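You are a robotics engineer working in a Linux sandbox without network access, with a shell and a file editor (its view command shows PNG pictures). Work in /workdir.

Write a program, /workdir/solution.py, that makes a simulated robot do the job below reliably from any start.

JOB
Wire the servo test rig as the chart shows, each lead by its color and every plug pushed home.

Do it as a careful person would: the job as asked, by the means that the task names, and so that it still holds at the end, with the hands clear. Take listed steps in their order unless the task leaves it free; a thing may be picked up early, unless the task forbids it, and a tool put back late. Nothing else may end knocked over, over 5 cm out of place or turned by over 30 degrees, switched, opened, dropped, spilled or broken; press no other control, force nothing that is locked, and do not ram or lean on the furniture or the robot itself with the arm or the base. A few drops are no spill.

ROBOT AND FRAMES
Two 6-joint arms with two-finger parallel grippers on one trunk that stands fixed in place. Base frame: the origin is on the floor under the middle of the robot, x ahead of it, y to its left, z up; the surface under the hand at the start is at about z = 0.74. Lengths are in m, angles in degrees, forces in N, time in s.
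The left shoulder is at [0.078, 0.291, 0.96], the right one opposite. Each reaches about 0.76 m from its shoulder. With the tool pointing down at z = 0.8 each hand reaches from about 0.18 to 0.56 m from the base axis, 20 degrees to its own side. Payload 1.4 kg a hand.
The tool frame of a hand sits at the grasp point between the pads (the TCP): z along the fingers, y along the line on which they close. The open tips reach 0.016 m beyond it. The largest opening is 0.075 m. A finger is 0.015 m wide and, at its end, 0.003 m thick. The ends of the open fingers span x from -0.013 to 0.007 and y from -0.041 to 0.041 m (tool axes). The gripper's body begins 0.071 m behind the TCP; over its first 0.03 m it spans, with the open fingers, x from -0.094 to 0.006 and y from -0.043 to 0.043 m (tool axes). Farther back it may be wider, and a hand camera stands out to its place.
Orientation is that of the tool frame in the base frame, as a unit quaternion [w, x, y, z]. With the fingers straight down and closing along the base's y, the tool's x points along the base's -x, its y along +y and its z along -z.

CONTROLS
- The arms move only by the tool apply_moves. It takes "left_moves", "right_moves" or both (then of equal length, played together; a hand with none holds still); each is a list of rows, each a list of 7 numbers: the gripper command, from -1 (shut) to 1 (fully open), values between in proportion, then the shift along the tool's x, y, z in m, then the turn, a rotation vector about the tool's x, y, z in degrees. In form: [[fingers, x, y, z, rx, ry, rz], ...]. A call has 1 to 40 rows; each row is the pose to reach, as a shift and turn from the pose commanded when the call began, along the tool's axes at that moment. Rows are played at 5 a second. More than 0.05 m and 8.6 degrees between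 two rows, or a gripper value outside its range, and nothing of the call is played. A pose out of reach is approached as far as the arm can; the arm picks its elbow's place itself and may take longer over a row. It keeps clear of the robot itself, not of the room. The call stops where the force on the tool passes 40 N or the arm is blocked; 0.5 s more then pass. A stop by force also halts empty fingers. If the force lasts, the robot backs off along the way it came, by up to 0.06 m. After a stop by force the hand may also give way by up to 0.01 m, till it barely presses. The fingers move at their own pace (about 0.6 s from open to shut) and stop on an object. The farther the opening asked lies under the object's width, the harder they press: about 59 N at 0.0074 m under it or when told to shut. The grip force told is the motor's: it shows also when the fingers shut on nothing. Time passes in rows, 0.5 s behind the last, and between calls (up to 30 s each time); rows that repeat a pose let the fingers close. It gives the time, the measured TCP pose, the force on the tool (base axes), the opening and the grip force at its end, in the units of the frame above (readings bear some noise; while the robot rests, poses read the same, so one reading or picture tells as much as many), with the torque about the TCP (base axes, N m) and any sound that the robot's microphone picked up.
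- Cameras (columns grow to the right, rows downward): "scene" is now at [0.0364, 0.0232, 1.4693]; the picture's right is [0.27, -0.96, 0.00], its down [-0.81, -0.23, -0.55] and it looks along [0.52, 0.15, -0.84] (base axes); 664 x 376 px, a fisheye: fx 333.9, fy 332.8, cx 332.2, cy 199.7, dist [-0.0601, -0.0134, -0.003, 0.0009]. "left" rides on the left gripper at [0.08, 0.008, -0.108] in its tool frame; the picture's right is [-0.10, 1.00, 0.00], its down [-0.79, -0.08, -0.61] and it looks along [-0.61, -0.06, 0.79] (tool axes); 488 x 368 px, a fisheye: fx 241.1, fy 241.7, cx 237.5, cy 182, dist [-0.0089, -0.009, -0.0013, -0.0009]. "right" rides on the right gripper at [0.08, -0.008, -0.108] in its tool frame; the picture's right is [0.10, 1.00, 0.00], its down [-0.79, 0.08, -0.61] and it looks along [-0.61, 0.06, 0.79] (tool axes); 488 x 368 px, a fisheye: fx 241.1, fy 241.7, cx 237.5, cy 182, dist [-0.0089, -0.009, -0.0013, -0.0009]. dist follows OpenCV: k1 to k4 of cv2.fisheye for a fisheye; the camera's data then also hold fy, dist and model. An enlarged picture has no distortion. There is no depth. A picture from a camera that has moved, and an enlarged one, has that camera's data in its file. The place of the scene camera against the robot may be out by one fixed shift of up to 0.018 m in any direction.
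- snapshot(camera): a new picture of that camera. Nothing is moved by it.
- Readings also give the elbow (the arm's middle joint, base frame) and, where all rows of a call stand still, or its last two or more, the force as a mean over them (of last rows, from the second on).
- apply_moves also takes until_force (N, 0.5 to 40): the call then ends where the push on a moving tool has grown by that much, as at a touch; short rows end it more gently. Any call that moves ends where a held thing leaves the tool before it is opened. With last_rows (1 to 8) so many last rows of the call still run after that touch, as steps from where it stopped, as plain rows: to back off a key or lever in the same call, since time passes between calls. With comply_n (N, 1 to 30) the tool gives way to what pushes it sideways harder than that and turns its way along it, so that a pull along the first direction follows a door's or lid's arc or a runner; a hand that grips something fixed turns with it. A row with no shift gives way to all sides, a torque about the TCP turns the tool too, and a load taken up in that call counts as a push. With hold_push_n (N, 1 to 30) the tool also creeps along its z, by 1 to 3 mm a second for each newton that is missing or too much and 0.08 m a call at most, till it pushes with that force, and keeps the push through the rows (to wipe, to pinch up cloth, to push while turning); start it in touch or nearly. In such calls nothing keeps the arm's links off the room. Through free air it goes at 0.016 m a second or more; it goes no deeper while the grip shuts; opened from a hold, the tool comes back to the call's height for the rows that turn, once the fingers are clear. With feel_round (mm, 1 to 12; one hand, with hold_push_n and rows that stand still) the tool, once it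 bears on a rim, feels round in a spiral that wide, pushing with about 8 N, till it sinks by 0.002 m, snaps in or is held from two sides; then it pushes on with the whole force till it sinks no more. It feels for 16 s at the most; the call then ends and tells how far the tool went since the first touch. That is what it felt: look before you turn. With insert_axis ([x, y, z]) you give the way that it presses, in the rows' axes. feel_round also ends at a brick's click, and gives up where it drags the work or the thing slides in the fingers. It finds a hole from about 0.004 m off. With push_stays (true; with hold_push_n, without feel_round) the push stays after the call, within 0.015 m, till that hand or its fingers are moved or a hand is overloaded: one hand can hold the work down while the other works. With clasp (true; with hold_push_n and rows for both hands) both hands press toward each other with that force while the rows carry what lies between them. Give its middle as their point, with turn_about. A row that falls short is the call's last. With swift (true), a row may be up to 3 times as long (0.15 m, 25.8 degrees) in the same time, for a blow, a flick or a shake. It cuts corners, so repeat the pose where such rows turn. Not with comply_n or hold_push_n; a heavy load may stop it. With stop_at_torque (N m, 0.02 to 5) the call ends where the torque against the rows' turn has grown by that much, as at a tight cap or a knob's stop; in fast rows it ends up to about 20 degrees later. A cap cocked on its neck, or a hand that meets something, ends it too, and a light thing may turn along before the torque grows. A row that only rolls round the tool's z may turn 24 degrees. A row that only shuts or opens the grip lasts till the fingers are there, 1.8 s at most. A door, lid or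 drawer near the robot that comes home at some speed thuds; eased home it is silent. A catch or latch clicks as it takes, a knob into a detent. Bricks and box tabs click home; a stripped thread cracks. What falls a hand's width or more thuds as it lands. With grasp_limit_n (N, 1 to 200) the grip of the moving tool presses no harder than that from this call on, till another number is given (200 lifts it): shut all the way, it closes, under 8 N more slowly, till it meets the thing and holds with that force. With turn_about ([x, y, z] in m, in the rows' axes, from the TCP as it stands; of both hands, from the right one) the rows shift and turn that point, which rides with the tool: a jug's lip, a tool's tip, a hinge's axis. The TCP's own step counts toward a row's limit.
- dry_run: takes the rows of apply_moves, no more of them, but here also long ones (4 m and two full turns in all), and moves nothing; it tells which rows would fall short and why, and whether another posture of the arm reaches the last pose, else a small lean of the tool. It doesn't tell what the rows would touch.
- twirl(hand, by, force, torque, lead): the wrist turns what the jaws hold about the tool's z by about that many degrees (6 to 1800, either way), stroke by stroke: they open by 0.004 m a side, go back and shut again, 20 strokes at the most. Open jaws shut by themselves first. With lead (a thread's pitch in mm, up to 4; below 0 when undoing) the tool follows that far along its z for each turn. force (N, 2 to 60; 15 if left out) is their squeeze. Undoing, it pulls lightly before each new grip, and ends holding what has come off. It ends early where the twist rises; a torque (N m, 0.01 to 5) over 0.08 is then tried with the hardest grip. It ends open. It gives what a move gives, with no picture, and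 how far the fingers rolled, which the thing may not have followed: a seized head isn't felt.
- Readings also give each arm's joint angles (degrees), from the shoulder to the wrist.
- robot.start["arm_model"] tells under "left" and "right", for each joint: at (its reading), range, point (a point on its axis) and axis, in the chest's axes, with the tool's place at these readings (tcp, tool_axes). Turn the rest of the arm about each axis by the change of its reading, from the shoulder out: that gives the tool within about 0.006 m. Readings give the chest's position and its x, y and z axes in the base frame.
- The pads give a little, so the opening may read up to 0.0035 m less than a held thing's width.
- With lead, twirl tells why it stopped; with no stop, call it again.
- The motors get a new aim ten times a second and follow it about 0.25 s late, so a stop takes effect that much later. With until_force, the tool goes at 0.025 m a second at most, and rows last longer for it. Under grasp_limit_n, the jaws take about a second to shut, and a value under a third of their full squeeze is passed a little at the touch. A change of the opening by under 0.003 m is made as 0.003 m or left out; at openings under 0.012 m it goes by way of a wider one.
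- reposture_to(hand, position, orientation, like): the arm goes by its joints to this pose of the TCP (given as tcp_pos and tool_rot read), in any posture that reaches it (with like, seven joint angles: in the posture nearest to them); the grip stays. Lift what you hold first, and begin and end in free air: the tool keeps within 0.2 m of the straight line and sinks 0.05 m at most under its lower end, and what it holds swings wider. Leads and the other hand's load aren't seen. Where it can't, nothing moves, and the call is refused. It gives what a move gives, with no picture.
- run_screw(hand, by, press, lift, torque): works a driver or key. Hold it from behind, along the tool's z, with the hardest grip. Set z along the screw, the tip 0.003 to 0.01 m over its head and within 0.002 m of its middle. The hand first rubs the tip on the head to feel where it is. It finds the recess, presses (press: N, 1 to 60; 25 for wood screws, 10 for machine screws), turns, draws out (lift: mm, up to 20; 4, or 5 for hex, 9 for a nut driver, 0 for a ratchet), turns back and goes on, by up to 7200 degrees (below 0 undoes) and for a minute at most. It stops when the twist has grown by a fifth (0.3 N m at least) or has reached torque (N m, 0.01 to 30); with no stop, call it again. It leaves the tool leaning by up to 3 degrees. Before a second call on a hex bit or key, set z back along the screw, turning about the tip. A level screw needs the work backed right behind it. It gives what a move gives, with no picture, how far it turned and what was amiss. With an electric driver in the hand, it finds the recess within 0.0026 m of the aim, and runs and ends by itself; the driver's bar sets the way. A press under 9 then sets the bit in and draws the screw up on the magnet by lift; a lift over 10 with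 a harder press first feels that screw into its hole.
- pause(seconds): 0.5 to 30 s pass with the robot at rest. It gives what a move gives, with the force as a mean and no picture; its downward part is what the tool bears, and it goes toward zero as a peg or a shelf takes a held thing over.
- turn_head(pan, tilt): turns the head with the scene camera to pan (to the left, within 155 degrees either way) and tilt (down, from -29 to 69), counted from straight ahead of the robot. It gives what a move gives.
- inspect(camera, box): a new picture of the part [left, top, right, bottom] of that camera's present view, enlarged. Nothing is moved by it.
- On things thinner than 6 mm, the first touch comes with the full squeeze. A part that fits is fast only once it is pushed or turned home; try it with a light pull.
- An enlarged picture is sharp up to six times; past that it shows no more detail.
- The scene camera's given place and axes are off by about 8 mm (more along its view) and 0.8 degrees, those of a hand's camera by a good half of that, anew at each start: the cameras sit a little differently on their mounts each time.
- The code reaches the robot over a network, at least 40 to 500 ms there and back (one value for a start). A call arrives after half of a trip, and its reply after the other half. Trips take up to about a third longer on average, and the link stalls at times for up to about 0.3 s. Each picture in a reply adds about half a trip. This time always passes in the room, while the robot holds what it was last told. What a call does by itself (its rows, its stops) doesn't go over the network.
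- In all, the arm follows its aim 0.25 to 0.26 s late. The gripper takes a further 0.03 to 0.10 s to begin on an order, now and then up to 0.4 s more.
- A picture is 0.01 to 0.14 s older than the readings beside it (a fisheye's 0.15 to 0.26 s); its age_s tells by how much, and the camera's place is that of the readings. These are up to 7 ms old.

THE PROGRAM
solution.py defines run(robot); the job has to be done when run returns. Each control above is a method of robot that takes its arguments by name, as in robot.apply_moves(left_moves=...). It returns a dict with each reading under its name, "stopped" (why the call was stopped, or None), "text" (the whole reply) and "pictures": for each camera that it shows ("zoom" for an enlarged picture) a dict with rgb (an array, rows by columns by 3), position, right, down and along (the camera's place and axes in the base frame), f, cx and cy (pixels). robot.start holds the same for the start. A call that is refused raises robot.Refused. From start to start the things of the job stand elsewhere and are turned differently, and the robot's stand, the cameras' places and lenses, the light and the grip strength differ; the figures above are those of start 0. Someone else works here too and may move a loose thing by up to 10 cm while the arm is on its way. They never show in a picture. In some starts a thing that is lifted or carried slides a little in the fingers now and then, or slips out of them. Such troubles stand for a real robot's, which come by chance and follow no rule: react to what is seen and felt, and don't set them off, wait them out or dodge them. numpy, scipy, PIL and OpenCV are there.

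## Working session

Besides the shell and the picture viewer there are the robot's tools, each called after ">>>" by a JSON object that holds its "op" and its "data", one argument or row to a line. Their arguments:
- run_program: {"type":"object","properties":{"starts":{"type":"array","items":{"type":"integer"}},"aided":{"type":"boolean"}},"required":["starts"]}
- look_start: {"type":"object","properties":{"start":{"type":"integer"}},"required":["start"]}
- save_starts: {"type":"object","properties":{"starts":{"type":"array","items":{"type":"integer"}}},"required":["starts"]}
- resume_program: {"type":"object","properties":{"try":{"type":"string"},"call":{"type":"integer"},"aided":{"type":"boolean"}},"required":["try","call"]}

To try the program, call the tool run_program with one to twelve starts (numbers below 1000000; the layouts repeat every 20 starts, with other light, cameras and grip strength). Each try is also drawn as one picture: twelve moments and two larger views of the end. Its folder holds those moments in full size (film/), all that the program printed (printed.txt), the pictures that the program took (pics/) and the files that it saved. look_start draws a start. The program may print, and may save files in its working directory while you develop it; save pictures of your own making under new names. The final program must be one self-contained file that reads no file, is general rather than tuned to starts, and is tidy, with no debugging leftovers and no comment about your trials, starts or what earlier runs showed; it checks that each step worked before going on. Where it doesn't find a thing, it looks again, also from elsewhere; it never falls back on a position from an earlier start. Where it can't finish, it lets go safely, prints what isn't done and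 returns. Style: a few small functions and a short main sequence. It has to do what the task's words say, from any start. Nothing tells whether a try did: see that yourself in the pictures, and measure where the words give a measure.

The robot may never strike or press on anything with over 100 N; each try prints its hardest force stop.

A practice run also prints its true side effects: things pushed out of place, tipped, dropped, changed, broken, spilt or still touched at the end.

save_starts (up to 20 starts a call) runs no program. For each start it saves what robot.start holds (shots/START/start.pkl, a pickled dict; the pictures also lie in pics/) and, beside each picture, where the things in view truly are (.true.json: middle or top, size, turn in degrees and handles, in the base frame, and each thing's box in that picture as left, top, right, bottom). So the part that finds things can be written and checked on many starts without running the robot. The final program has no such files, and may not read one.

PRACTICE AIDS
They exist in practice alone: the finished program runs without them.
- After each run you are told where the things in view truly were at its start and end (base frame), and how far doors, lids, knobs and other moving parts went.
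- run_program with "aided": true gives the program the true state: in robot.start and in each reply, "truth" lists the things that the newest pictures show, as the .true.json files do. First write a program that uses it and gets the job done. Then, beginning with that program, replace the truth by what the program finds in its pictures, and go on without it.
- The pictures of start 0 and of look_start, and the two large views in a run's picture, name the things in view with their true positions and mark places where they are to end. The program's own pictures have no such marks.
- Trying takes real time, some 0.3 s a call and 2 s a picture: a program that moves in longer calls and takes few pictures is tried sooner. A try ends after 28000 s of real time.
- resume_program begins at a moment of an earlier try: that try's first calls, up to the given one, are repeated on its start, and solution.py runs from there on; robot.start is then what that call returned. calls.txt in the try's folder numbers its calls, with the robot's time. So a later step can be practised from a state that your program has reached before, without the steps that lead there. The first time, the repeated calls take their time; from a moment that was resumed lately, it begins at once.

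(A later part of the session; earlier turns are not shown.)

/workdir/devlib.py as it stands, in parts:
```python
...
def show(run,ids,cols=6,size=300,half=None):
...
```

```bash
cd /workdir && cat src/f_site.py src/g_hand.py
```

```text
# ---------------------------------------------------------------- the workplace

Plug = namedtuple("Plug", "colour pose score")
HAND_POINTS = [(x, y * side, z) for side in (1, -1) for x, y, z in (
    (-0.004, 0.02, 0.016), (-0.04, 0.03, -0.025), (-0.094, 0.043, -0.071), (0.006, 0.06, -0.071), (0.1, 0.03, -0.1))]


class Site:
    """The arms, the rig, and what the latest survey showed of the table."""
    MAP_X, MAP_Y = grid(np.arange(-0.31, -0.02, 0.002), np.arange(-0.62, 0.62, 0.002))
    MAP = np.dstack([MAP_X, MAP_Y, 0 * MAP_X + LYING_Z - SOCKET_Z])

    def __init__(self, robot):
        self.robot, self.arms = robot, [Arm(robot, "left"), Arm(robot, "right")]
        self.seated, self.wired, self.loose, self.setbacks = set(), set(), [], Counter()
        for arm in self.arms:
            arm.park()
        for pan, tilt in ((8, 60), (20, 56), (-4, 56)):
            robot.turn_head(pan=pan, tilt=tilt)
            picture = robot.inspect(camera="scene", box=[140, 50, 520, 320])["pictures"]["zoom"]
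            view = View(picture, camera_pose(picture), None)
            dev_view(None, view)  # DEV
            seen = locate_rig(view)
            if seen is not None:
                break
        else:
            raise Setback("the rig does not show")
        self.table = table_colour([view], seen)
        self.rig = calibrate(self.arms, step(*seen[:2, 3], SOCKET_Z, rz=heading(seen)))
        self.camera = self.rig @ inv(seen) @ view.camera
        DEV['rig'] = self.rig  # DEV

    def local(self, place):
        """x and y in the rig's frame."""
        return (inv(self.rig) @ place)[:2, 3]

    def home(self, socket):
        """The pose of a plug that is home in this socket."""
        return self.rig @ step(-BODY_LENGTH / 2, SOCKET_Y[socket])

    def clears(self, tool):
        """Whether the hand keeps off the devices at this pose."""
        x, _, z = transform(inv(self.rig) @ tool, HAND_POINTS).T
        return np.all((x < -0.004) | (z > DEVICE_TOP))

    @contextmanager
    def using(self, arm):
        """Whatever comes of the work, the arm ends empty and parked."""
        try:
            yield
        finally:
            let_go(self, arm)

    def scene_views(self):
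        middles = transform(self.rig, [(-0.15, y, -0.03) for y in (0.4, 0, -0.4)])
        return [View(zoom(self.robot, "scene", self.camera, middle, 17), self.camera, self.table) for middle in middles]

    def hand_views(self):
        views = []
        for arm, side in zip(self.arms, (1, -1)):
            for y in (0.58, 0.35, 0.12):
                goal = step(0.38, side * y, 0.9) @ leaning(20)
                arm.move(goal)
                views.append(arm.look(goal[:3, 3] - (0, 0, 0.16), 40))
            arm.park()
        return views

    def survey(self, views):
        """Find the plugs that sit in their sockets and the loose ones."""
        self.seated, self.loose, self.distance = set(), [], {}
        for view in views:  # DEV
            if not hasattr(view, 'n'): dev_view(None, view)  # DEV
        for colour, sockets in CHART.items():
            images = [(view, layers(view, colour)) for view in views]
            loose, shifts = self.find_lead(images, colour), lattice(self.rig, (0.006, 0.004, 0), 0.001)
            seats = {socket: max(match_plug(view, image, colour, [self.home(socket)], shifts, 0.0018)[1]
                                 for view, image in images) for socket in sockets}
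            dev_print('  ', colour, 'seats', np.array(list(seats.values())), [(round(p.score, 2), *(self.local(p.pose) * 1000).round().astype(int).tolist(), round(np.degrees(heading(p.pose)))) for p in loose])  # DEV
            for socket in sorted(sockets, key=seats.get):
                if seats[socket] < 0.5 and len(loose) > len(set(sockets) - self.wired):
                    self.wired.discard(socket)
            self.seated |= {socket for socket in sockets if seats[socket] > 0.5 or socket in self.wired}
            self.loose += loose[:len(set(sockets) - self.seated)]

    def find_lead(self, images, colour):
        """Note how far every place on the table is from this lead; gives its plugs there, the clearest first."""
        found, plugs, lead = [], [], np.zeros(self.MAP_X.shape, bool)
        for view, image in images:
            top = np.nan_to_num(view.sample(image, self.rig, self.MAP)[..., 0])
            lead |= cv2.blur(top, (2, 2)) > 0.55
            blob = cv2.GaussianBlur(top, (0, 0), 2.5)
            peaks = np.argwhere((blob == maximum_filter(blob, 7)) & (blob > 0.5))
            for row, col in sorted(peaks, key=lambda peak: -blob[tuple(peak)])[:5]:
                found.append(self.plug_at(view, image, colour, self.MAP[row, col]))
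        self.distance[colour] = distance_transform_edt(~lead) * 0.002
        for plug in sorted(found, key=lambda plug: -plug.score):
            if plug.score > 0.6 and all(apart(plug.pose, other.pose) > 0.015 for other in plugs):
                plugs.append(plug)
        return plugs

    def plug_at(self, view, image, colour, point):
        guesses = [self.rig @ step(*point, rz=turn) for turn in np.radians(np.arange(0, 360, 15))]
        guess, _ = match_plug(view, image, colour, guesses, lattice(self.rig, (0.009, 0.009, 0), 0.003), 0.003)
        guesses = [guess @ step(rz=turn + flip) for turn in np.radians(np.arange(-12, 13, 4)) for flip in (0, np.pi)]
        guess, score = match_plug(view, image, colour, guesses, lattice(self.rig, (0.005, 0.005, 0), 0.001), 0.0018)
        return Plug(colour, guess, float(score))

    def room(self, place, colours):
        """How far a plug here would lie from the leads of these colours."""
        x, y, _ = transform(inv(self.rig) @ place, [(along, 0, 0) for along in (-0.012, 0, 0.012)]).T
        cell = [np.clip(np.int32((value - axis[0]) / 0.002), 0, len(axis) - 1)
                for value, axis in ((x, self.MAP_X[:, 0]), (y, self.MAP_Y[0]))]
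        return min(self.distance[colour][tuple(cell)].min() for colour in colours)


# ---------------------------------------------------------------- handling plugs

# The tool in a plug's frame. To plug it in, the tool leans so that the slanting fingers clear the devices.
HOLD = step(-0.014, 0, 0.014) @ leaning(32)
UPRIGHT_HOLD = step(-0.003, 0, 0.0135) @ leaning(8)
HOLDS = [HOLD, UPRIGHT_HOLD, step(rz=np.pi, x=-0.006) @ HOLD, step(rz=np.pi) @ UPRIGHT_HOLD]
PAD_GIVE = 0.0008


def unrolled(plug):
    return step(*plug[:3, 3], rz=heading(plug)) @ step(ry=-np.arcsin(plug[2, 0]))


def get_round(arm, plug, hold):
    """Bring the open fingers round a plug; gives the tool's pose in its frame."""
    def miss():
        return as_step(inv(unrolled(place)) @ arm.tool @ inv(hold))

    colour, place = plug.colour, plug.pose
    arm.opening = BODY_WIDTH[colour] + 0.018
    hovers = [step(z=0.05) @ place @ hold @ step(ry=lean) for lean in (0.35, 0.17, 0)]
    hover = next(pose for pose in hovers[2 * (hold[2, 2] < -0.95):] if arm.reaches(pose))
    arm.move(step(z=0.1) @ hover, hover)
    place = find_plug(arm.look(place[:3, 3], 24), colour, place, 0.03, 24)
    arm.move(step(z=0.03) @ unrolled(place) @ hold)
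    for count in range(12):
        goal = step(z=0 if count else 0.007) @ unrolled(place) @ hold
        want = arm.joints_for(goal)
        arm.approach(want, arm.joints_for(step(z=0.025) @ goal) - want)
        room = np.array([0.002, 0.003, 0.0016, 0.1, 0.1, 0.1]) * (1 + count / 15)
        if count == 0 or np.all(abs(miss()) < room):
            place = find_plug(arm.look(place[:3, 3], 16), colour, place, 0.008, 6)
            dev_print('   pick miss', count, miss() * U)  # DEV
            if np.all(abs(miss()) < room):
                return step(*miss() * (1, 0, 1, 0, 1, 0)) @ hold
    raise Setback(f"the fingers do not get round the {colour} plug")


def pick(site, arm, plug, hold):
    """Take hold of a loose plug."""
    hold = get_round(arm, plug, hold)
    arm.grip(0)
    dev_print('   width', arm.width); dev_truth(arm, plug.colour, arm.tool @ inv(hold))  # DEV
    if abs(arm.width + PAD_GIVE - BODY_WIDTH[plug.colour]) < 0.0012:
        arm.hold = hold
        return
    if abs(arm.width + PAD_GIVE - BODY_HEIGHT) < 0.0008:
        roll_over(site, arm, hold)
    raise Setback(f"the {plug.colour} plug does not sit right in the fingers")


def roll_over(site, arm, hold):
    """Tip a plug that lay on its side, so that it falls onto a broad face when it is let go."""
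    for roll in (0.95, -0.95):
        goal = step(z=0.015) @ arm.tool @ inv(hold) @ step(rx=roll) @ hold
        if arm.reaches(goal, step(z=0.04) @ goal) and site.clears(goal):
            arm.move(step(z=0.04) @ arm.tool, step(z=0.04) @ goal, goal)
            return


def carry(site, arm, goal, height):
    """Take the tool to a pose along the row of devices, so high that its plug's cable clears the others."""
    def aloft(x, y):
        place = site.rig @ step(np.clip(x, -0.16, -0.11), y)
        return step(*place[:2, 3], TABLE_Z + height, rz=arm.bearing(place)) @ leaning(20 + 120 * height)

    here, there = site.local(arm.tool), site.local(goal)
    arm.move(step(z=0.03) @ arm.tool, aloft(*0.8 * here + 0.2 * there), aloft(*there), step(z=0.03) @ goal, goal,
             stride=0.025)


def lay_down(site, arm):
    """Lower the held plug onto the table, clear of the devices."""
    plug = arm.tool @ inv(arm.hold)
    x, y, z = plug[:3, 3] + site.rig[:3, 0] * min(-0.06 - site.local(plug)[0], 0)
    above, near, down = (step(x, y, height, rz=heading(plug)) @ arm.hold for height in (z, LYING_Z + 0.008, LYING_Z - 0.002))
    arm.move(above, near, stride=0.02)
    arm.move(down, stride=0.004)


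def let_go(site, arm):
    """Lay down what the hand holds, and park the arm."""
    if arm.hold is not None and arm.width > 0.005:
        with suppress(Setback):
            lay_down(site, arm)
        dev_print('   laid', (arm.tool @ inv(arm.hold))[:3, 3] * 1000)  # DEV
    arm.hold = None
    with suppress(Setback):
        arm.grip(min(arm.width + 0.012, FULL_OPENING))
        arm.move(step(z=0.04) @ arm.tool @ step(z=-0.01), stride=0.015)
    with suppress(Setback):
        arm.move(step(z=0.1) @ arm.tool @ step(ry=-0.2))
    arm.park()


class Insertion:
    """A held plug on its way into a socket."""
    SWING = np.radians(1.5)          # the last millimetres are a swing of the wrist alone

    def __init__(self, site, arm, socket):
        self.site, self.arm, self.socket, self.rig = site, arm, socket, site.rig
        self.colour = COLOUR_OF[socket]
        self.pin = PIN_LENGTH[self.colour]

    @property
    def mouth(self):
        return self.rig @ step(y=SOCKET_Y[self.socket])

    @property
    def tip(self):
        """The pin's tip in the tool's frame; the camera's learnt error in distance is taken out."""
        tip = inv(self.arm.hold) @ step(x=BODY_LENGTH / 2 + self.pin)
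        ray = tip[:3, 3] - self.arm.mount[:3, 3]
        return step(*ray / norm(ray) * -self.arm.depth_error) @ tip

    def tool_at(self, offset):
        """The tool's pose that puts the pin's tip at this offset from the socket's mouth."""
        return self.mouth @ step(*offset) @ inv(self.tip)

    def offset(self, q):
        """The pin's tip from the socket's mouth at these motor angles."""
        return (inv(self.mouth) @ self.arm.forward(q + self.arm.zero_error)[0] @ self.tip)[:3, 3]

    def over_table(self):
        """A pose in front of the socket where the camera sees the plug against the table."""
        place = self.site.home(self.socket) @ step(-0.11, 0, 0.04)
        return step(*place[:3, 3], rz=self.arm.bearing(place) / 2) @ leaning(14)

    def check_hold(self):
        arm = self.arm
        arm.hold = find_hold(arm.look(transform(arm.tool @ inv(arm.hold), (0, 0, 0)), 15), self.colour, arm.hold)
        dev_print('   hold', as_step(arm.hold @ inv(HOLD)) * U, arm.width); dev_truth(arm, self.colour, arm.tool @ inv(arm.hold))  # DEV
        if np.any(abs(as_step(arm.hold @ inv(HOLD))) > (0.006, 0.003, 0.005, 0.1, 0.17, 0.1)):
            raise Setback(f"the {self.colour} plug has slid in the fingers")

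    def hidden(self, view):
        """The part of the picture that fingers and plugs cover."""
        box = lattice(np.eye(4), (1, 1, 1), 2)
        body, pin = box * (0.017, 0.01, 0.008), box * (0.001, 0.007, 0.0045)
        held = np.r_[transform(inv(self.arm.hold), body), transform(self.tip, pin)]
        seated = [transform(inv(view.tool) @ self.rig @ step(-0.02, SOCKET_Y[socket]), body * (1.2, 1, 1))
                  for socket in self.site.seated]
        return cv2.dilate(view.outline(view.tool, finger_solids(view.width) + [held] + seated), np.ones((9, 9)))

    def look(self):
        """Find the socket anew."""
        view = self.arm.look(transform(self.arm.tool @ self.tip, (-0.01, 0, 0)), 23)
        rig, count = fit_rig(view, self.rig, (0.002, 0.004), (0.003, 0.002, 0.001, 0.001), self.hidden(view))
        self.rig = rig if count >= 5 else self.rig
        dev_print('   tip', self.offset(self.arm.q) * 1000); dev_rig(view, self.rig, self.colour, self.arm.tool @ inv(self.arm.hold), self.socket)  # DEV

    def face(self):
        """Go in front of the socket and find the rig from there."""
        self.arm.move(self.tool_at((-0.05, 0, 0.015)), self.tool_at((-0.03, 0, 0.005)))
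        view = self.arm.look(self.arm.tool[:3, 3], 36)
        seen = sight_rig(view, self.rig, 0.01, self.hidden(view))
        if seen is None:
            raise Setback("the sockets do not show")
        self.rig = seen

    def touch(self):
        """The motor angles at which the wrist's swing brings the pin to the plate."""
        swing = self.SWING * np.eye(6)[Arm.WRIST]
        near, far = self.offset(self.arm.q - swing)[0], self.offset(self.arm.q)[0]
        return self.arm.q + swing * far / (near - far)

    def line_up(self, aim):
        """Stand so that the swing will meet this point of the plate."""
        def good():
            return np.all(abs(self.offset(self.touch())[1:] - aim) < np.array([0.0006, 0.0009]) * (1 + count / 10))

        arm = self.arm
        for count in range(15):
            want = arm.joints_for(self.tool_at((0 if count else -0.005, *aim)))
            back = arm.joints_for(self.tool_at((-0.02, *aim))) - want
            want[Arm.WRIST] += self.SWING
            back[Arm.WRIST] = self.SWING
            arm.approach(want, back)
            dev_print('   line', np.degrees(want - arm.q), 'hit', self.offset(self.touch())[1:] * 1000)  # DEV
            if count == 0 or good():
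                self.look()
                if count and good():
                    return
        raise Setback(f"the {self.colour} plug does not line up")

    def pressing(self, offset, force):
        """Motor aims with which the soft joints press the pin straight in."""
        q = self.arm.joints_for(self.tool_at(offset))
        tool, jac = self.arm.forward(q + self.arm.zero_error)
        push, lever = force * self.rig[:3, 0], transform(self.mouth, offset) - tool[:3, 3]
        way = np.sign(self.arm.joints_for(self.tool_at(np.add(offset, (0.002, 0, 0)))) - q)
        return q + jac.T @ np.r_[push, np.cross(lever, push)] / Arm.STIFFNESS + 0.7 * way * Arm.FRICTION

    def learn_depth(self, depth):
        """The pin is known to be so deep in: correct the camera's sense of distance."""
        error = self.offset(self.arm.q)[0] - depth
        dev_print('   LEARN', self.arm.side, self.colour, self.socket, 'depth', depth, (self.offset(self.arm.q) - (depth, 0, 0)) * 1000, 'had %.1f' % (self.arm.depth_error * 1000))  # DEV
        self.arm.depth_error += 0.6 * np.clip(error, -0.003, 0.003)

    def start(self):
        """Swing the pin into the mouth and press lightly; tells whether it slid in."""
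        arm, touch = self.arm, self.touch()
        _, y, z = self.offset(touch)
        swing = arm.q_aim + (touch - arm.q) * 1.3
        ramp = [(force / 2000, force) for force in (2, 4, 6, 8, 10, 12, 12, 12, 6, 1)]
        with suppress(Setback):
            arm.play([(arm.q_aim + swing) / 2, swing, swing] + [self.pressing((x, y, z), force) for x, force in ramp])
        dev_print('   started, by readings', self.offset(arm.q) * 1000, arm.heard); dev_truth(arm, self.colour, arm.tool @ inv(arm.hold))  # DEV
        self.look()
        if self.offset(arm.q)[0] > 0.003:
            return True
        self.learn_depth(0)
        return False

    def press_home(self):
        """Press till the plug snaps in; tells whether it did."""
        arm = self.arm
        for most in (26, 32):
            if "snap" not in arm.heard:
                x, y, z = np.minimum(self.offset(arm.q), self.pin)
                ramp = [(np.interp(force, (4, most), (x, self.pin + 0.002)), force) for force in np.linspace(4, most, 7)]
                ramp += [ramp[-1], (self.pin, 0.6 * most), (self.pin, 0.3 * most), (self.pin, 2)]
                with suppress(Setback):
                    arm.play([self.pressing((x, y, z), force) for x, force in ramp])
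                dev_print('   pressed', most, self.offset(arm.q) * 1000, arm.heard); dev_truth(arm, self.colour, arm.tool @ inv(arm.hold))  # DEV
        self.look()
        return "snap" in arm.heard

    def draw_back(self):
        """Pull the pin straight off the plate, or out of the mouth."""
        x, y, z = self.offset(self.arm.q)
        self.arm.play([self.pressing((x - back, y, z), -force) for back, force in ((0.004, 4), (0.01, 8), (0.02, 8))])
        self.arm.move(self.tool_at((-0.05, y, z + 0.01)), self.over_table())


def plug_in(site, arm, socket, height):
    """Put the held plug into a socket. Where it sticks short of home it is left for a new grip."""
    job = Insertion(site, arm, socket)
    carry(site, arm, job.over_table(), height)
    for aim in ((0, 0), (0, 0), (0, -0.002), (0, 0.002), (0, 0)):
        job.check_hold()
        job.face()
        job.line_up(aim)
        arm.heard = ""
        if job.start():
            if job.press_home():
                job.learn_depth(job.pin)
                site.wired.add(socket)
            if socket in site.wired or job.offset(arm.q)[0] > job.pin - 0.0035:
                arm.hold = None
                return
        job.draw_back()
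    raise Setback(f"the {job.colour} plug does not go in")


def press_in(site, arm, socket):
    """Grip a plug that sits in its socket, and press it home."""
    job = Insertion(site, arm, socket)
    hold = get_round(arm, Plug(job.colour, site.home(socket) @ step(x=-0.002), 1), step(x=-0.001) @ HOLD)
    arm.grip(0)
    arm.hold, arm.heard = hold, ""
    try:
        job.look()
        if job.press_home() or job.offset(arm.q)[0] > job.pin - 0.0012:
            site.wired.add(socket)
    finally:
        arm.hold = None
```

```bash
cd /workdir && cat src/h_plan.py src/z_dev.py && cat devlib.py ed.py lg.sh py && cat tmp/t4.py
```

```text
# ---------------------------------------------------------------- what to do next

def in_front(site, place, colour, margin=0.035):
    """Whether a plug here would end up under this lead once it is wired."""
    (x, y), ends = site.local(place), SOCKET_Y[list(CHART[colour])]
    return x > -0.23 and ends.min() - margin < y < ends.max() + margin


def in_the_way(site, colour):
    """The plugs to clear away before this lead is begun."""
    if site.seated & set(CHART[colour]):
        return []
    return [plug for plug in site.loose if plug.colour != colour and in_front(site, plug.pose, colour)]


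def can_hold(site, arm, place, hold):
    return site.clears(place @ hold) and arm.reaches(place @ hold, step(z=0.055) @ place @ hold)


def grips(site, place):
    """The arms and holds that can take a plug here, the best first."""
    arms = sorted(site.arms, key=lambda arm: abs(arm.bearing(place)))
    return [(arm, hold) for hold in HOLDS for arm in arms if can_hold(site, arm, place, hold)]


def takers(site, socket):
    """The arms that can press a plug into this socket, the best first."""
    home = site.home(socket)
    arms = [arm for arm in site.arms if arm.reaches(step(x=0.012) @ home @ HOLD, step(z=0.055) @ home @ HOLD)]
    return sorted(arms, key=lambda arm: abs(arm.bearing(home)))


def trouble(site, plug):
    """A cost for a plug that is crowded, hard to make out, or has failed before."""
    room = site.room(plug.pose, set(CHART) - {plug.colour})
    return 80 * max(0.018 - room, 0) + 2 * (1 - plug.score) + 0.5 * site.setbacks[plug.colour]


def free_spots(site, plug, cost_of):
    """Poses to lay this plug at, the best first: on bare table, in no lead's way, within its cable's reach."""
    waiting = [colour for colour in CHART if colour != plug.colour and not site.seated >= set(CHART[colour])]
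    others = [other.pose for other in site.loose if other is not plug]
    ends = [site.home(socket) for socket in site.seated & set(CHART[plug.colour])]
    spots = []
    for x, y in lattice(np.eye(4), (0.06, 0.54, 0), 0.02)[:, :2]:
        spot = site.rig @ step(x - 0.125, y, LYING_Z - SOCKET_Z)
        if all(apart(spot, other) > 0.05 for other in others) and all(apart(spot, end) < 0.3 for end in ends):
            cost = cost_of(spot) + 0.2 * any(in_front(site, spot, colour) for colour in waiting)
            cost += 10 * max(0.03 - site.room(spot, set(CHART) - {plug.colour}), 0)
            cost += 3 * max(0.02 - site.room(spot, [plug.colour]), 0)
            spots += [(cost + 0.05 * abs(turn), spot @ step(rz=turn)) for turn in (0, 0.5, -0.5, 1, -1, 1.5, -1.5)]
    return [spot for _, spot in sorted(spots, key=lambda entry: entry[0])[:500]]


def lift_for(site, plug, goal):
    """How high to carry a plug: high if its partner has to trail behind, else only clear of the cables."""
    if site.seated & set(CHART[plug.colour]):
        return 0.1
    partners = [other for other in site.loose if other is not plug and other.colour == plug.colour]
    return 0.12 if any(apart(other.pose, goal) < 0.25 for other in partners) else 0.25


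def transfer(site, plug, cost_of, arms):
    """Lay a plug elsewhere, so that one of these arms can then pick it up for plugging in."""
    ways = grips(site, plug.pose)
    for spot in free_spots(site, plug, cost_of):
        if any(can_hold(site, arm, spot, HOLD) for arm in arms):
            for arm, hold in ways:
                if can_hold(site, arm, spot, hold):
                    dev_print('TRANSFER', plug.colour, site.local(plug.pose) * 1000, '->', site.local(spot) * 1000, round(np.degrees(heading(spot))), arm.side, [h is hold for h in HOLDS].index(True))  # DEV
                    with site.using(arm):
                        pick(site, arm, plug, hold)
                        carry(site, arm, step(z=0.012) @ spot @ arm.hold, lift_for(site, plug, spot))
                    return
    raise Setback(f"no hand can move the {plug.colour} plug")


def put_aside(site, plug, colour):
    """Move a plug out of a lead's way, leaving room for its partner if that has to go too."""
    margin = 0.055 * sum(other.colour == plug.colour for other in in_the_way(site, colour))
    start = site.rig @ step(-0.11, site.local(plug.pose)[1], LYING_Z - SOCKET_Z)
    transfer(site, plug, lambda spot: apart(spot, start) + 2 * in_front(site, spot, colour, margin), site.arms)


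def wire(site, colour):
    """Bring one plug of this lead into its socket, or to where the socket's arm can take it."""
    sockets = [socket for socket in CHART[colour] if socket not in site.seated]
    plugs = sorted((plug for plug in site.loose if plug.colour == colour), key=lambda plug: -site.local(plug.pose)[1])
    way = np.sign(SOCKET_Y[sockets].mean() - np.mean([site.local(plug.pose)[1] for plug in plugs]))
    plug, socket = min(zip(plugs, sockets), key=lambda pair: trouble(site, pair[0]) - 0.2 * way * np.sign(
        SOCKET_Y[pair[1]] - SOCKET_Y[sockets].mean()))
    for arm in takers(site, socket):
        if can_hold(site, arm, plug.pose, HOLD):
            dev_print('WIRE', colour, site.local(plug.pose) * 1000, '->', socket, arm.side, 'bearing', round(np.degrees(arm.bearing(site.home(socket)))))  # DEV
            with site.using(arm):
                pick(site, arm, plug, HOLD)
                plug_in(site, arm, socket, lift_for(site, plug, site.home(socket)))
            return
    transfer(site, plug, lambda spot: apart(spot, site.home(socket) @ step(x=-0.1)), takers(site, socket))


def effort(site, colour):
    """A cost for going on with this lead. Clearing is easiest at the ends of the row, next to bare table."""
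    cost = min(trouble(site, plug) for plug in site.loose if plug.colour == colour)
    if in_the_way(site, colour):
        cost += 3 - 5 * abs(SOCKET_Y[list(CHART[colour])].mean())
    return cost - 2 * len(site.seated & set(CHART[colour]))


def take_a_step(site):
    """Press a plug home, or wire the lead that is least in need of clearing, or clear a plug out of its way."""
    try:
        for socket in site.seated - site.wired:
            colour, arm = COLOUR_OF[socket], takers(site, socket)[0]
            dev_print('PRESS', colour, socket, arm.side)  # DEV
            with site.using(arm):
                return press_in(site, arm, socket)
        lead = colour = min({plug.colour for plug in site.loose}, key=lambda colour: effort(site, colour))
        blocking = max(in_the_way(site, lead), key=lambda plug: abs(site.local(plug.pose)[1]), default=None)
        if blocking is not None and site.setbacks[blocking.colour] < 3:
            colour = blocking.colour
            return put_aside(site, blocking, lead)
        wire(site, lead)
    except Setback as setback:
        print(f"{colour}: {setback}")
        dev_print('SETBACK', colour, setback)  # DEV
        site.setbacks[colour] += 1


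def run(robot):
    site = Site(robot)
    for _ in range(60):
        dev_step(site)  # DEV
        site.survey(site.scene_views())
        if len(site.wired) == len(SOCKET_Y):
            break
        if not site.loose and site.seated == site.wired:
            site.survey(site.hand_views())
        if not site.loose and site.seated == site.wired:
            break
        take_a_step(site)
        if sum(site.setbacks.values()) > 8: break  # DEV
    print("wired:", sorted(site.wired))


# DEV helpers
import pickle, time
np.set_printoptions(precision=2, suppress=True, linewidth=200)
DEV = dict(views=[], tag='')
LOG = []
U = np.array([1000, 1000, 1000, 57.3, 57.3, 57.3])
def dev_print(*a):
    if not LOG: LOG.append(open('log.txt', 'w'))
    print(*a, file=LOG[0], flush=True)
def dev_move(arm):
    r = arm.reply
    extra = [l for l in r['text'].split('\n') if not l.startswith(('left_', 'right_', 'chest', 'head', 'time_s', 'left joints', 'right joints', 'stops so'))]
    if extra: dev_print('   !!', arm.side, r['time_s'], extra)
    DEV['time'] = r['time_s']
def dev_view(arm, view):
    view.n = len(DEV['views'])
    d = dict(view.__dict__); d['rgb'] = cv2.imencode('.jpg', view.rgb.astype(np.uint8), [cv2.IMWRITE_JPEG_QUALITY, 98, cv2.IMWRITE_JPEG_SAMPLING_FACTOR, cv2.IMWRITE_JPEG_SAMPLING_FACTOR_444])[1]
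    if arm is not None: d.update(side=arm.side, mount=arm.mount, zero=arm.zero_error, truth=arm.reply.get('truth'))
    d['tag'] = DEV['tag']; d['rig'] = DEV.get('rig'); d['time'] = DEV.get('time')
    DEV['views'].append(d)
def dev_plug(view, colour, plug, kind, score, share):
    dev_print('   %s #%d %s score %.2f share %.2f' % (kind, view.n, colour, score, share), plug[:3, 3] * 1000, as_step(step(rz=-heading(plug)) @ plug)[3:5] * 57.3, '%.1f' % np.degrees(heading(plug)))
    if view.n < len(DEV['views']): DEV['views'][view.n].update(plug=plug, colour=colour, kind=kind, dev=view.dev)
def dev_rig(view, rig, colour, plug, socket):
    if view.n < len(DEV['views']): DEV['views'][view.n].update(seen=rig, plug=plug, colour=colour, kind='rig', socket=socket)
def dev_approach(arm, want, way, back):
    DEV.setdefault('appr', []).append((arm.side, DEV.get('time'), want, way, back, arm.q_aim, arm.q, arm.opening))
def dev_truth(arm, colour, plug):
    ts = [t for t in arm.reply.get('truth') or [] if t['name'] == colour + ' plug']
    if ts:
        t = min(ts, key=lambda t: norm(plug[:3, 3] - t['centre']))
        dev_print('   truth', np.array(t['centre']) * 1000, t['yaw'] + 90, t['tilt'], 'believed', transform(plug, ((PIN_LENGTH[colour] - SLEEVE_LENGTH) / 2, 0, 0)) * 1000)
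def dev_step(site):
    dev_print('STEP t', DEV.get('time'), 'view', len(DEV['views']), 'wired', sorted(site.wired))
def dev_dump(): pickle.dump(DEV['views'], open('views.pkl', 'wb')); pickle.dump(DEV.get('appr'), open('appr.pkl', 'wb'))
_run = run
def run(robot):
    try:
        _run(robot)
    finally:
        dev_print('END t', DEV.get('time'))
        dev_dump()
import pickle,sys,cv2,numpy as np,glob
sys.path.insert(0,'/workdir')
import solution as S
from solution import *
np.set_printoptions(precision=2,suppress=True,linewidth=200)
def load(run):
    out=[]
    for d in pickle.load(open((glob.glob(f'/workdir/runs/{run}/views.pkl')+glob.glob(f'/workdir/runs/{run}*/views.pkl'))[0],'rb')):
        v=S.View.__new__(S.View);v.__dict__.update(d);v.rgb=(cv2.imdecode(v.rgb,1) if v.rgb.ndim<3 else v.rgb).astype(np.float32);v.__dict__.setdefault('holding',False);out.append(v)
    return out
class Fake:
    def __init__(s,k): s.start=pickle.load(open(f'/workdir/shots/{k}/start.pkl','rb'))
def save(ims,cols,name='a'):
    h=max(i.shape[0] for i in ims);w=max(i.shape[1] for i in ims)
    W=np.zeros((h*((len(ims)+cols-1)//cols),w*cols,3),np.uint8)
    for k,i in enumerate(ims):
        i=np.nan_to_num(i).clip(0,255).astype(np.uint8)
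        if i.ndim==2:i=np.dstack([i]*3)
        W[k//cols*h:k//cols*h+i.shape[0],k%cols*w:k%cols*w+i.shape[1]]=i
    cv2.imwrite(f'/workdir/tmp/{name}.png',W[...,::-1])
S.dev_print=lambda *a:None
def overlay(v,plug,colour,size=300,half=None):
    im=np.ascontiguousarray((255*(v.rgb/255)**0.7).astype(np.uint8))
    c=v.project(plug,[(-0.004,0,0)])[0]; h=half or 0.032*v.f/norm(plug[:3,3]-v.camera[:3,3])
    s=size/(2*h); M=np.array([[s,0,size/2-s*c[0]],[0,s,size/2-s*c[1]]])
    im=cv2.warpAffine(im,M,(size,size))
    p,a,r,o=plug_outline(v,plug,colour)
    for uv in v.project(plug,p+o*r[:,None]): cv2.circle(im,tuple(int(t) for t in (M@[*uv,1])*16),20,(255,0,255),-1,cv2.LINE_AA,4)
    if hasattr(v,'dev') and len(v.dev['found']):
        for uv in v.project(np.eye(4),v.dev['found']): cv2.circle(im,tuple(int(t) for t in (M@[*uv,1])*16),12,(0,255,255),-1,cv2.LINE_AA,4)
    return im[::-1,::-1] if hasattr(v,'side') else im
def table_colour0(V,side):
    v=[v for v in V if getattr(v,'side',None)==side][0]
    return np.median(v.rgb[:150].reshape(-1,3),axis=0)
def truth_plug(v,colour):
    ts=[t for t in v.truth if t['name']==colour+' plug']
    t=min(ts,key=lambda t:norm(v.tool[:2,3]-t['centre'][:2]))
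    return step(*t['centre'],rz=np.radians(t['yaw']+90))@step(x=(SLEEVE_LENGTH-PIN_LENGTH[colour])/2)
def shifts2(r,s):
    x,y=grid(np.arange(-r,r+1e-9,s),np.arange(-r,r+1e-9,s)); return np.c_[x.ravel(),y.ravel(),0*x.ravel()]
def show(run,ids,cols=6,size=300,half=None):
    V=load(run); ims=[]
    for i in ids:
        v=V[i]
        if hasattr(v,'plug'):
            src=v.rgb
            if hasattr(v,'seen'):
                src=v.rgb.copy()
                for uv in v.project(v.seen,EDGES[0]):
                    if 0<=uv[0]<src.shape[1] and 0<=uv[1]<src.shape[0]: src[int(uv[1]+.5)-0:int(uv[1]+.5)+1,int(uv[0]+.5):int(uv[0]+.5)+1]=(255,0,0)
            keep=v.rgb; v.rgb=src; im=overlay(v,v.plug,v.colour,size,half).copy(); v.rgb=keep
        else:
            im=cv2.resize((255*(v.rgb/255)**0.7).astype(np.uint8),(size,size),interpolation=cv2.INTER_AREA)
            if hasattr(v,'side'): im=im[::-1,::-1].copy()
        cv2.putText(im,str(i),(3,14),0,0.5,(0,255,255),1); ims.append(im)
    save(ims,cols)
import os; os.chdir('/workdir')
def sub(path, old, new):
    path='src/'+path; s=open(path).read(); assert s.count(old)==1,(path,old[:50],s.count(old)); open(path,'w').write(s.replace(old,new))
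def between(path, start, end, new):
    path='src/'+path; s=open(path).read(); i=s.index(start); j=s.index(end,i+1) if end else len(s); open(path,'w').write(s[:i]+new+s[j:])
#!/bin/bash
# lg.sh run : one line per step
grep -hE "^(STEP|WIRE|TRANSFER|PRESS|SETBACK|END)" runs/$1/log.txt | awk '/^STEP/{printf "\n%s v%s ", int($3), $5; next} {sub(/\(the readings.*/,""); printf "%s; ", substr($0,1,95)}' | sed 's/  */ /g; s/\[ /[/g; s/\.\]/]/g; s/\. / /g'; echo
#!/bin/bash
PYTHONPATH=/workdir:$PYTHONPATH exec python3 "$@"
from devlib import *
rows=pickle.load(open('tmp/holds.pkl','rb')); ims=[]
VV={}
for k,v in rows:
    if k not in VV: VV={k:load('018_start%d'%k)}
    V=VV[k]
    S.dev_plug=lambda view,c,p,kind,score,share:setattr(view,'note','%.2f %.2f'%(score,share))
    try: h=find_hold(v,v.colour,v.prior)
    except Setback as e: print(e); h=v.prior
    d=as_step(inv(v.tool@inv(v.prior))@v.tool@inv(h))*U
    i=v.n+1; last=None
    while i<len(V) and (getattr(V[i],'kind','')=='rig' or (i==v.n+1 and hasattr(V[i],'side'))):
        if hasattr(V[i],'seen'): last=V[i]
        i+=1
    s=''
    if last is not None:
        s='end %s'%((inv(last.seen@step(y=SOCKET_Y[last.socket]))@last.tool@inv(h)@step(x=0.015+PIN_LENGTH[v.colour]))[:3,3]*1000)+('  HOME' if not hasattr(V[min(i,len(V)-1)],'side') else '')
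    print(k,v.n,v.colour,v.note,d[[0,1,2,4]],s)
    im=overlay(v,v.tool@inv(h),v.colour,220,0.02*v.f/0.135).copy(); cv2.putText(im,'%d/%d'%(k,v.n),(3,14),0,0.5,(0,255,255),1); ims.append(im)
save(ims[::2],7)
```

```bash
cd /workdir && ./lg.sh 018_start4 | cut -c1-250 && grep -n -B6 -A1 "does not sit" runs/018_start4/log.txt | head -40 | cut -c1-200
```

```text
70 v11 WIRE green [-86 -242] -> 9 right bearing 34; SETBACK green the green plug does not sit right in the fingers; 
130 v18 WIRE green [-115 -180] -> 8 left bearing -36; 
216 v39 WIRE green [-78 -251] -> 9 right bearing 34; SETBACK green the green plug does not sit right in the fingers; 
247 v45 WIRE green [-78 -251] -> 9 right bearing 34; SETBACK green the green plug does not sit right in the fingers; 
281 v52 WIRE green [-78 -251] -> 9 right bearing 34; SETBACK green the green plug does not sit right in the fingers; 
317 v59 WIRE green [-78 -251] -> 9 right bearing 34; SETBACK green the green plug does not sit right in the fingers; 
353 v66 WIRE green [-78 -251] -> 9 right bearing 34; SETBACK green the green plug does not sit right in the fingers; 
387 v73 WIRE green [-78 -251] -> 9 right bearing 34; SETBACK green the green plug does not sit right in the fingers; 
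422 v80 TRANSFER blue [-149 323] -> [-65 400] -2 left 0; 
471 v88 WIRE red [-134 196] -> 0 left bearing 29; SETBACK red the red plug has slid in the fingers; 
511 v95 WIRE red [-126 340] -> 0 left bearing 29; SETBACK red the red plug has slid in the fingers; END t 549.2; 
67-   find #16 green score 0.81 share 0.93 [366.   -69.36 744.63] [-0.76  0.03] 22.4
68-   pick miss 3 [-3.16  1.27 -1.65 -0.15  0.39  0.64]
69-   find #17 green score 0.80 share 0.87 [365.03 -69.48 744.11] [-0.46  0.04] 22.4
70-   pick miss 4 [-0.09 -0.68 -0.6  -0.05  0.25  0.19]
71-   width 0.0
72-   truth [386. -44. 747.] 25.0 90 believed [367.12 -68.22 745.29]
73:SETBACK green the green plug does not sit right in the fingers
74-STEP t 130.0 view 18 wired []
--
139-   find #43 green score 0.89 share 0.90 [368.35 -57.15 741.79] [0.96 3.2 ] -30.5
140-   pick miss 0 [ 9.96  8.32  9.6   0.53 -4.01  1.06]
141-   find #44 green score 0.84 share 0.77 [368.23 -57.27 742.89] [0.8  2.54] -30.0
142-   pick miss 1 [ 0.21  2.5  -0.65  0.02  0.26 -0.3 ]
143-   width 0.0
144-   truth [394. -54. 747.] -28.0 90 believed [370.68 -53.85 743.24]
145:SETBACK green the green plug does not sit right in the fingers
146-STEP t 247.7 view 45 wired [8]
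--
157-   find #50 green score 0.85 share 0.87 [374.1  -60.   740.16] [1.04 0.15] -30.0
158-   pick miss 1 [-6.74 -1.72  2.28  0.03  3.61 -0.72]
159-   find #51 green score 0.84 share 0.77 [373.64 -60.32 739.18] [ 0.56 -0.17] -30.0
160-   pick miss 2 [ 0.48  0.16  0.47  0.06  0.55 -0.08]
161-   width 0.0
162-   truth [394. -54. 747.] -28.0 90 believed [375.52 -59.21 739.69]
163:SETBACK green the green plug does not sit right in the fingers
164-STEP t 281.2 view 52 wired [8]
--
175-   find #57 green score 0.88 share 0.73 [373.87 -59.86 740.44] [ 1.11 -0.11] -30.1
176-   pick miss 1 [-5.24 -0.04  1.23  0.1   3.7   0.07]
177-   find #58 green score 0.81 share 0.77 [372.7  -60.02 739.69] [ 1.2  -0.45] -30.0
178-   pick miss 2 [ 0.47  0.9   0.    0.    0.59 -0.04]
179-   width 0.0
180-   truth [394. -54. 747.] -28.0 90 believed [374.8  -58.52 740.34]
181:SETBACK green the green plug does not sit right in the fingers
182-STEP t 317.4 view 59 wired [8]
--
193-   find #64 green score 0.80 share 0.80 [373.71 -59.92 740.42] [1.07 0.35] -29.5
194-   pick miss 1 [-4.91  0.91  1.51  0.3   1.8  -0.76]
195-   find #65 green score 0.83 share 0.80 [375.28 -61.06 738.48] [-0.05 -1.26] -30.0
196-   pick miss 2 [-2.22 -0.59  1.52 -0.07  1.53  0.47]
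```

```bash
cd /workdir && head -50 runs/018_start4/log.txt | cut -c1-170; cat > tmp/t5.py <<'E'
from devlib import *
show('018_start4',[6,7,8,9,10,16,17,44,51,58],5,320)
E
./py tmp/t5.py
```

```text
   rig fit 0 115 144 med 0.276 bias 0.26 [-4.55 -0.86  7.88 -0.36 -0.05 -0.06]
   tip 27.796133 108.86815 0.03380365853658526 0.016799999999999777
   tip 25.278955 93.62793 -0.0462141304347827 0.01639999999999978
   mount shift [-1.83  5.87  2.51]
   rig fit 1 54 57 med 0.106 bias 0.06 [ 5.24  1.63 -2.55 -1.34 -0.06 -2.36]
   rig fit 2 30 33 med 0.081 bias 0.08 [-1.83 -0.38  0.56 -0.14  0.17  0.37]
   rig fit 3 30 31 med 0.076 bias 0.06 [ 0.36  0.31  0.32 -0.24 -0.17 -0.16]
   rig fit 4 41 50 med 0.119 bias 0.07 [-0.54 -0.1  -0.05  0.14 -0.01  0.35]
   rig fit 5 59 60 med 0.066 bias 0.08 [-1.75  0.36  0.71  0.28 -0.04  0.14]
   tip 22.505247 107.07908 0.039031999999999865 0.00959999999999982
   tip 27.225277 79.82389 -0.0289371727748693 0.03539999999999967
   mount shift [ 10.88  -6.92 -25.79]
   rig fit 6 38 40 med 0.072 bias 0.37 [-2.29 -0.29  2.52 -0.62 -0.64 -0.84]
   rig fit 7 45 57 med 0.118 bias 0.49 [ 2.32  0.96 -3.01  0.72  0.69  0.08]
   learnt [465.63 188.91 776.  ] -0.9798538880132709 [ 0.6 -0.4  0.   0.6 -0.4  1.6 -0.8  4.6  0.3 -3.9  0.6 -1. ] 
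 [[ 0.5 -0.2 -0.6 -0.2  0.2 -0.5]
 [-1.1  0.8 -0.5 -0.2  0.5  0.2]
 [ 0.  -0.3 -0.3 -0.6  0.2 -0.5]
 [-0.5 -0.4  0.2 -1.4  0.5  0.3]
 [ 2.7  0.2  1.3 -1.5  0.   0.1]
 [-5.7  7.   0.5  0.2 -0.5 -0.4]
 [ 1.3 -2.7 -0.2 -0.6  0.8  0. ]]
   rig fit 8 36 40 med 0.080 bias 0.44 [-1.79 -0.01  0.78 -0.36  0.09 -0.4 ]
   learnt [466.18 191.2  776.  ] -0.7016166570816443 [ 0.3 -0.4  0.   0.7 -0.4  1.6 -1.8  4.4  0.6 -4.3  0.3 -2.1] 
 [[ 0.4 -0.3 -0.6 -0.2  0.2 -0.4]
 [-1.1  0.8 -0.5 -0.2  0.6  0.2]
 [-0.1 -0.4 -0.3 -0.6  0.2 -0.5]
 [-0.4 -0.5  0.2 -1.4  0.5  0.3]
 [ 2.9  0.2  1.3 -1.4  0.1  0.1]
 [-4.   0.3  0.6  0.1 -0.4 -0.5]
 [ 3.5 -8.9  0.  -0.3  0.6 -0. ]
 [-0.2  2.8 -0.2 -0.3  0.3 -0.8]]
   rig fit 9 36 39 med 0.074 bias 0.59 [ 0.08  0.19  0.05  0.22 -0.81  0.26]
   learnt [463.68 182.6  776.  ] -1.9504899649678433 [ 1.5 -0.4  0.   0.7 -0.4  1.5 -1.8  2.8  2.9 -4.4  0.4 -0.7] 
 [[ 0.4 -0.3 -0.5 -0.2  0.2 -0.4]
 [-1.2  0.8 -0.5 -0.2  0.6  0.2]
 [-0.1 -0.4 -0.2 -0.6  0.2 -0.5]
 [-0.2 -0.5  0.1 -1.4  0.6  0.3]
 [ 3.   0.2  1.3 -1.4  0.1  0.1]
 [-4.5 -0.3 -0.1  0.3  0.3 -0.6]
 [ 2.2 -9.7 -0.3 -0.5  1.6 -0.3]
 [-0.2  2.1 -0.  -0.6  0.9 -1.1]
 [ 0.   0.8  4.1  0.2 -0.8  0.2]]
   rig fit 10 34 38 med 0.066 bias 0.46 [-4.27 -0.72  1.59 -0.04 -0.21 -0.75]
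   learnt [463.45 181.92 776.  ] -2.0674439793529937 [ 1.6 -0.4 -0.   0.7 -0.4  1.5 -1.8  2.9  2.7 -4.1  0.2 -0.7] 
 [[ 0.4 -0.3 -0.5 -0.2  0.2 -0.4]
 [-1.2  0.8 -0.5 -0.2  0.6  0.2]
 [-0.1 -0.4 -0.2 -0.6  0.2 -0.5]
 [-0.1 -0.6  0.1 -1.4  0.6  0.3]
 [ 3.1  0.2  1.3 -1.4  0.1  0.2]
```

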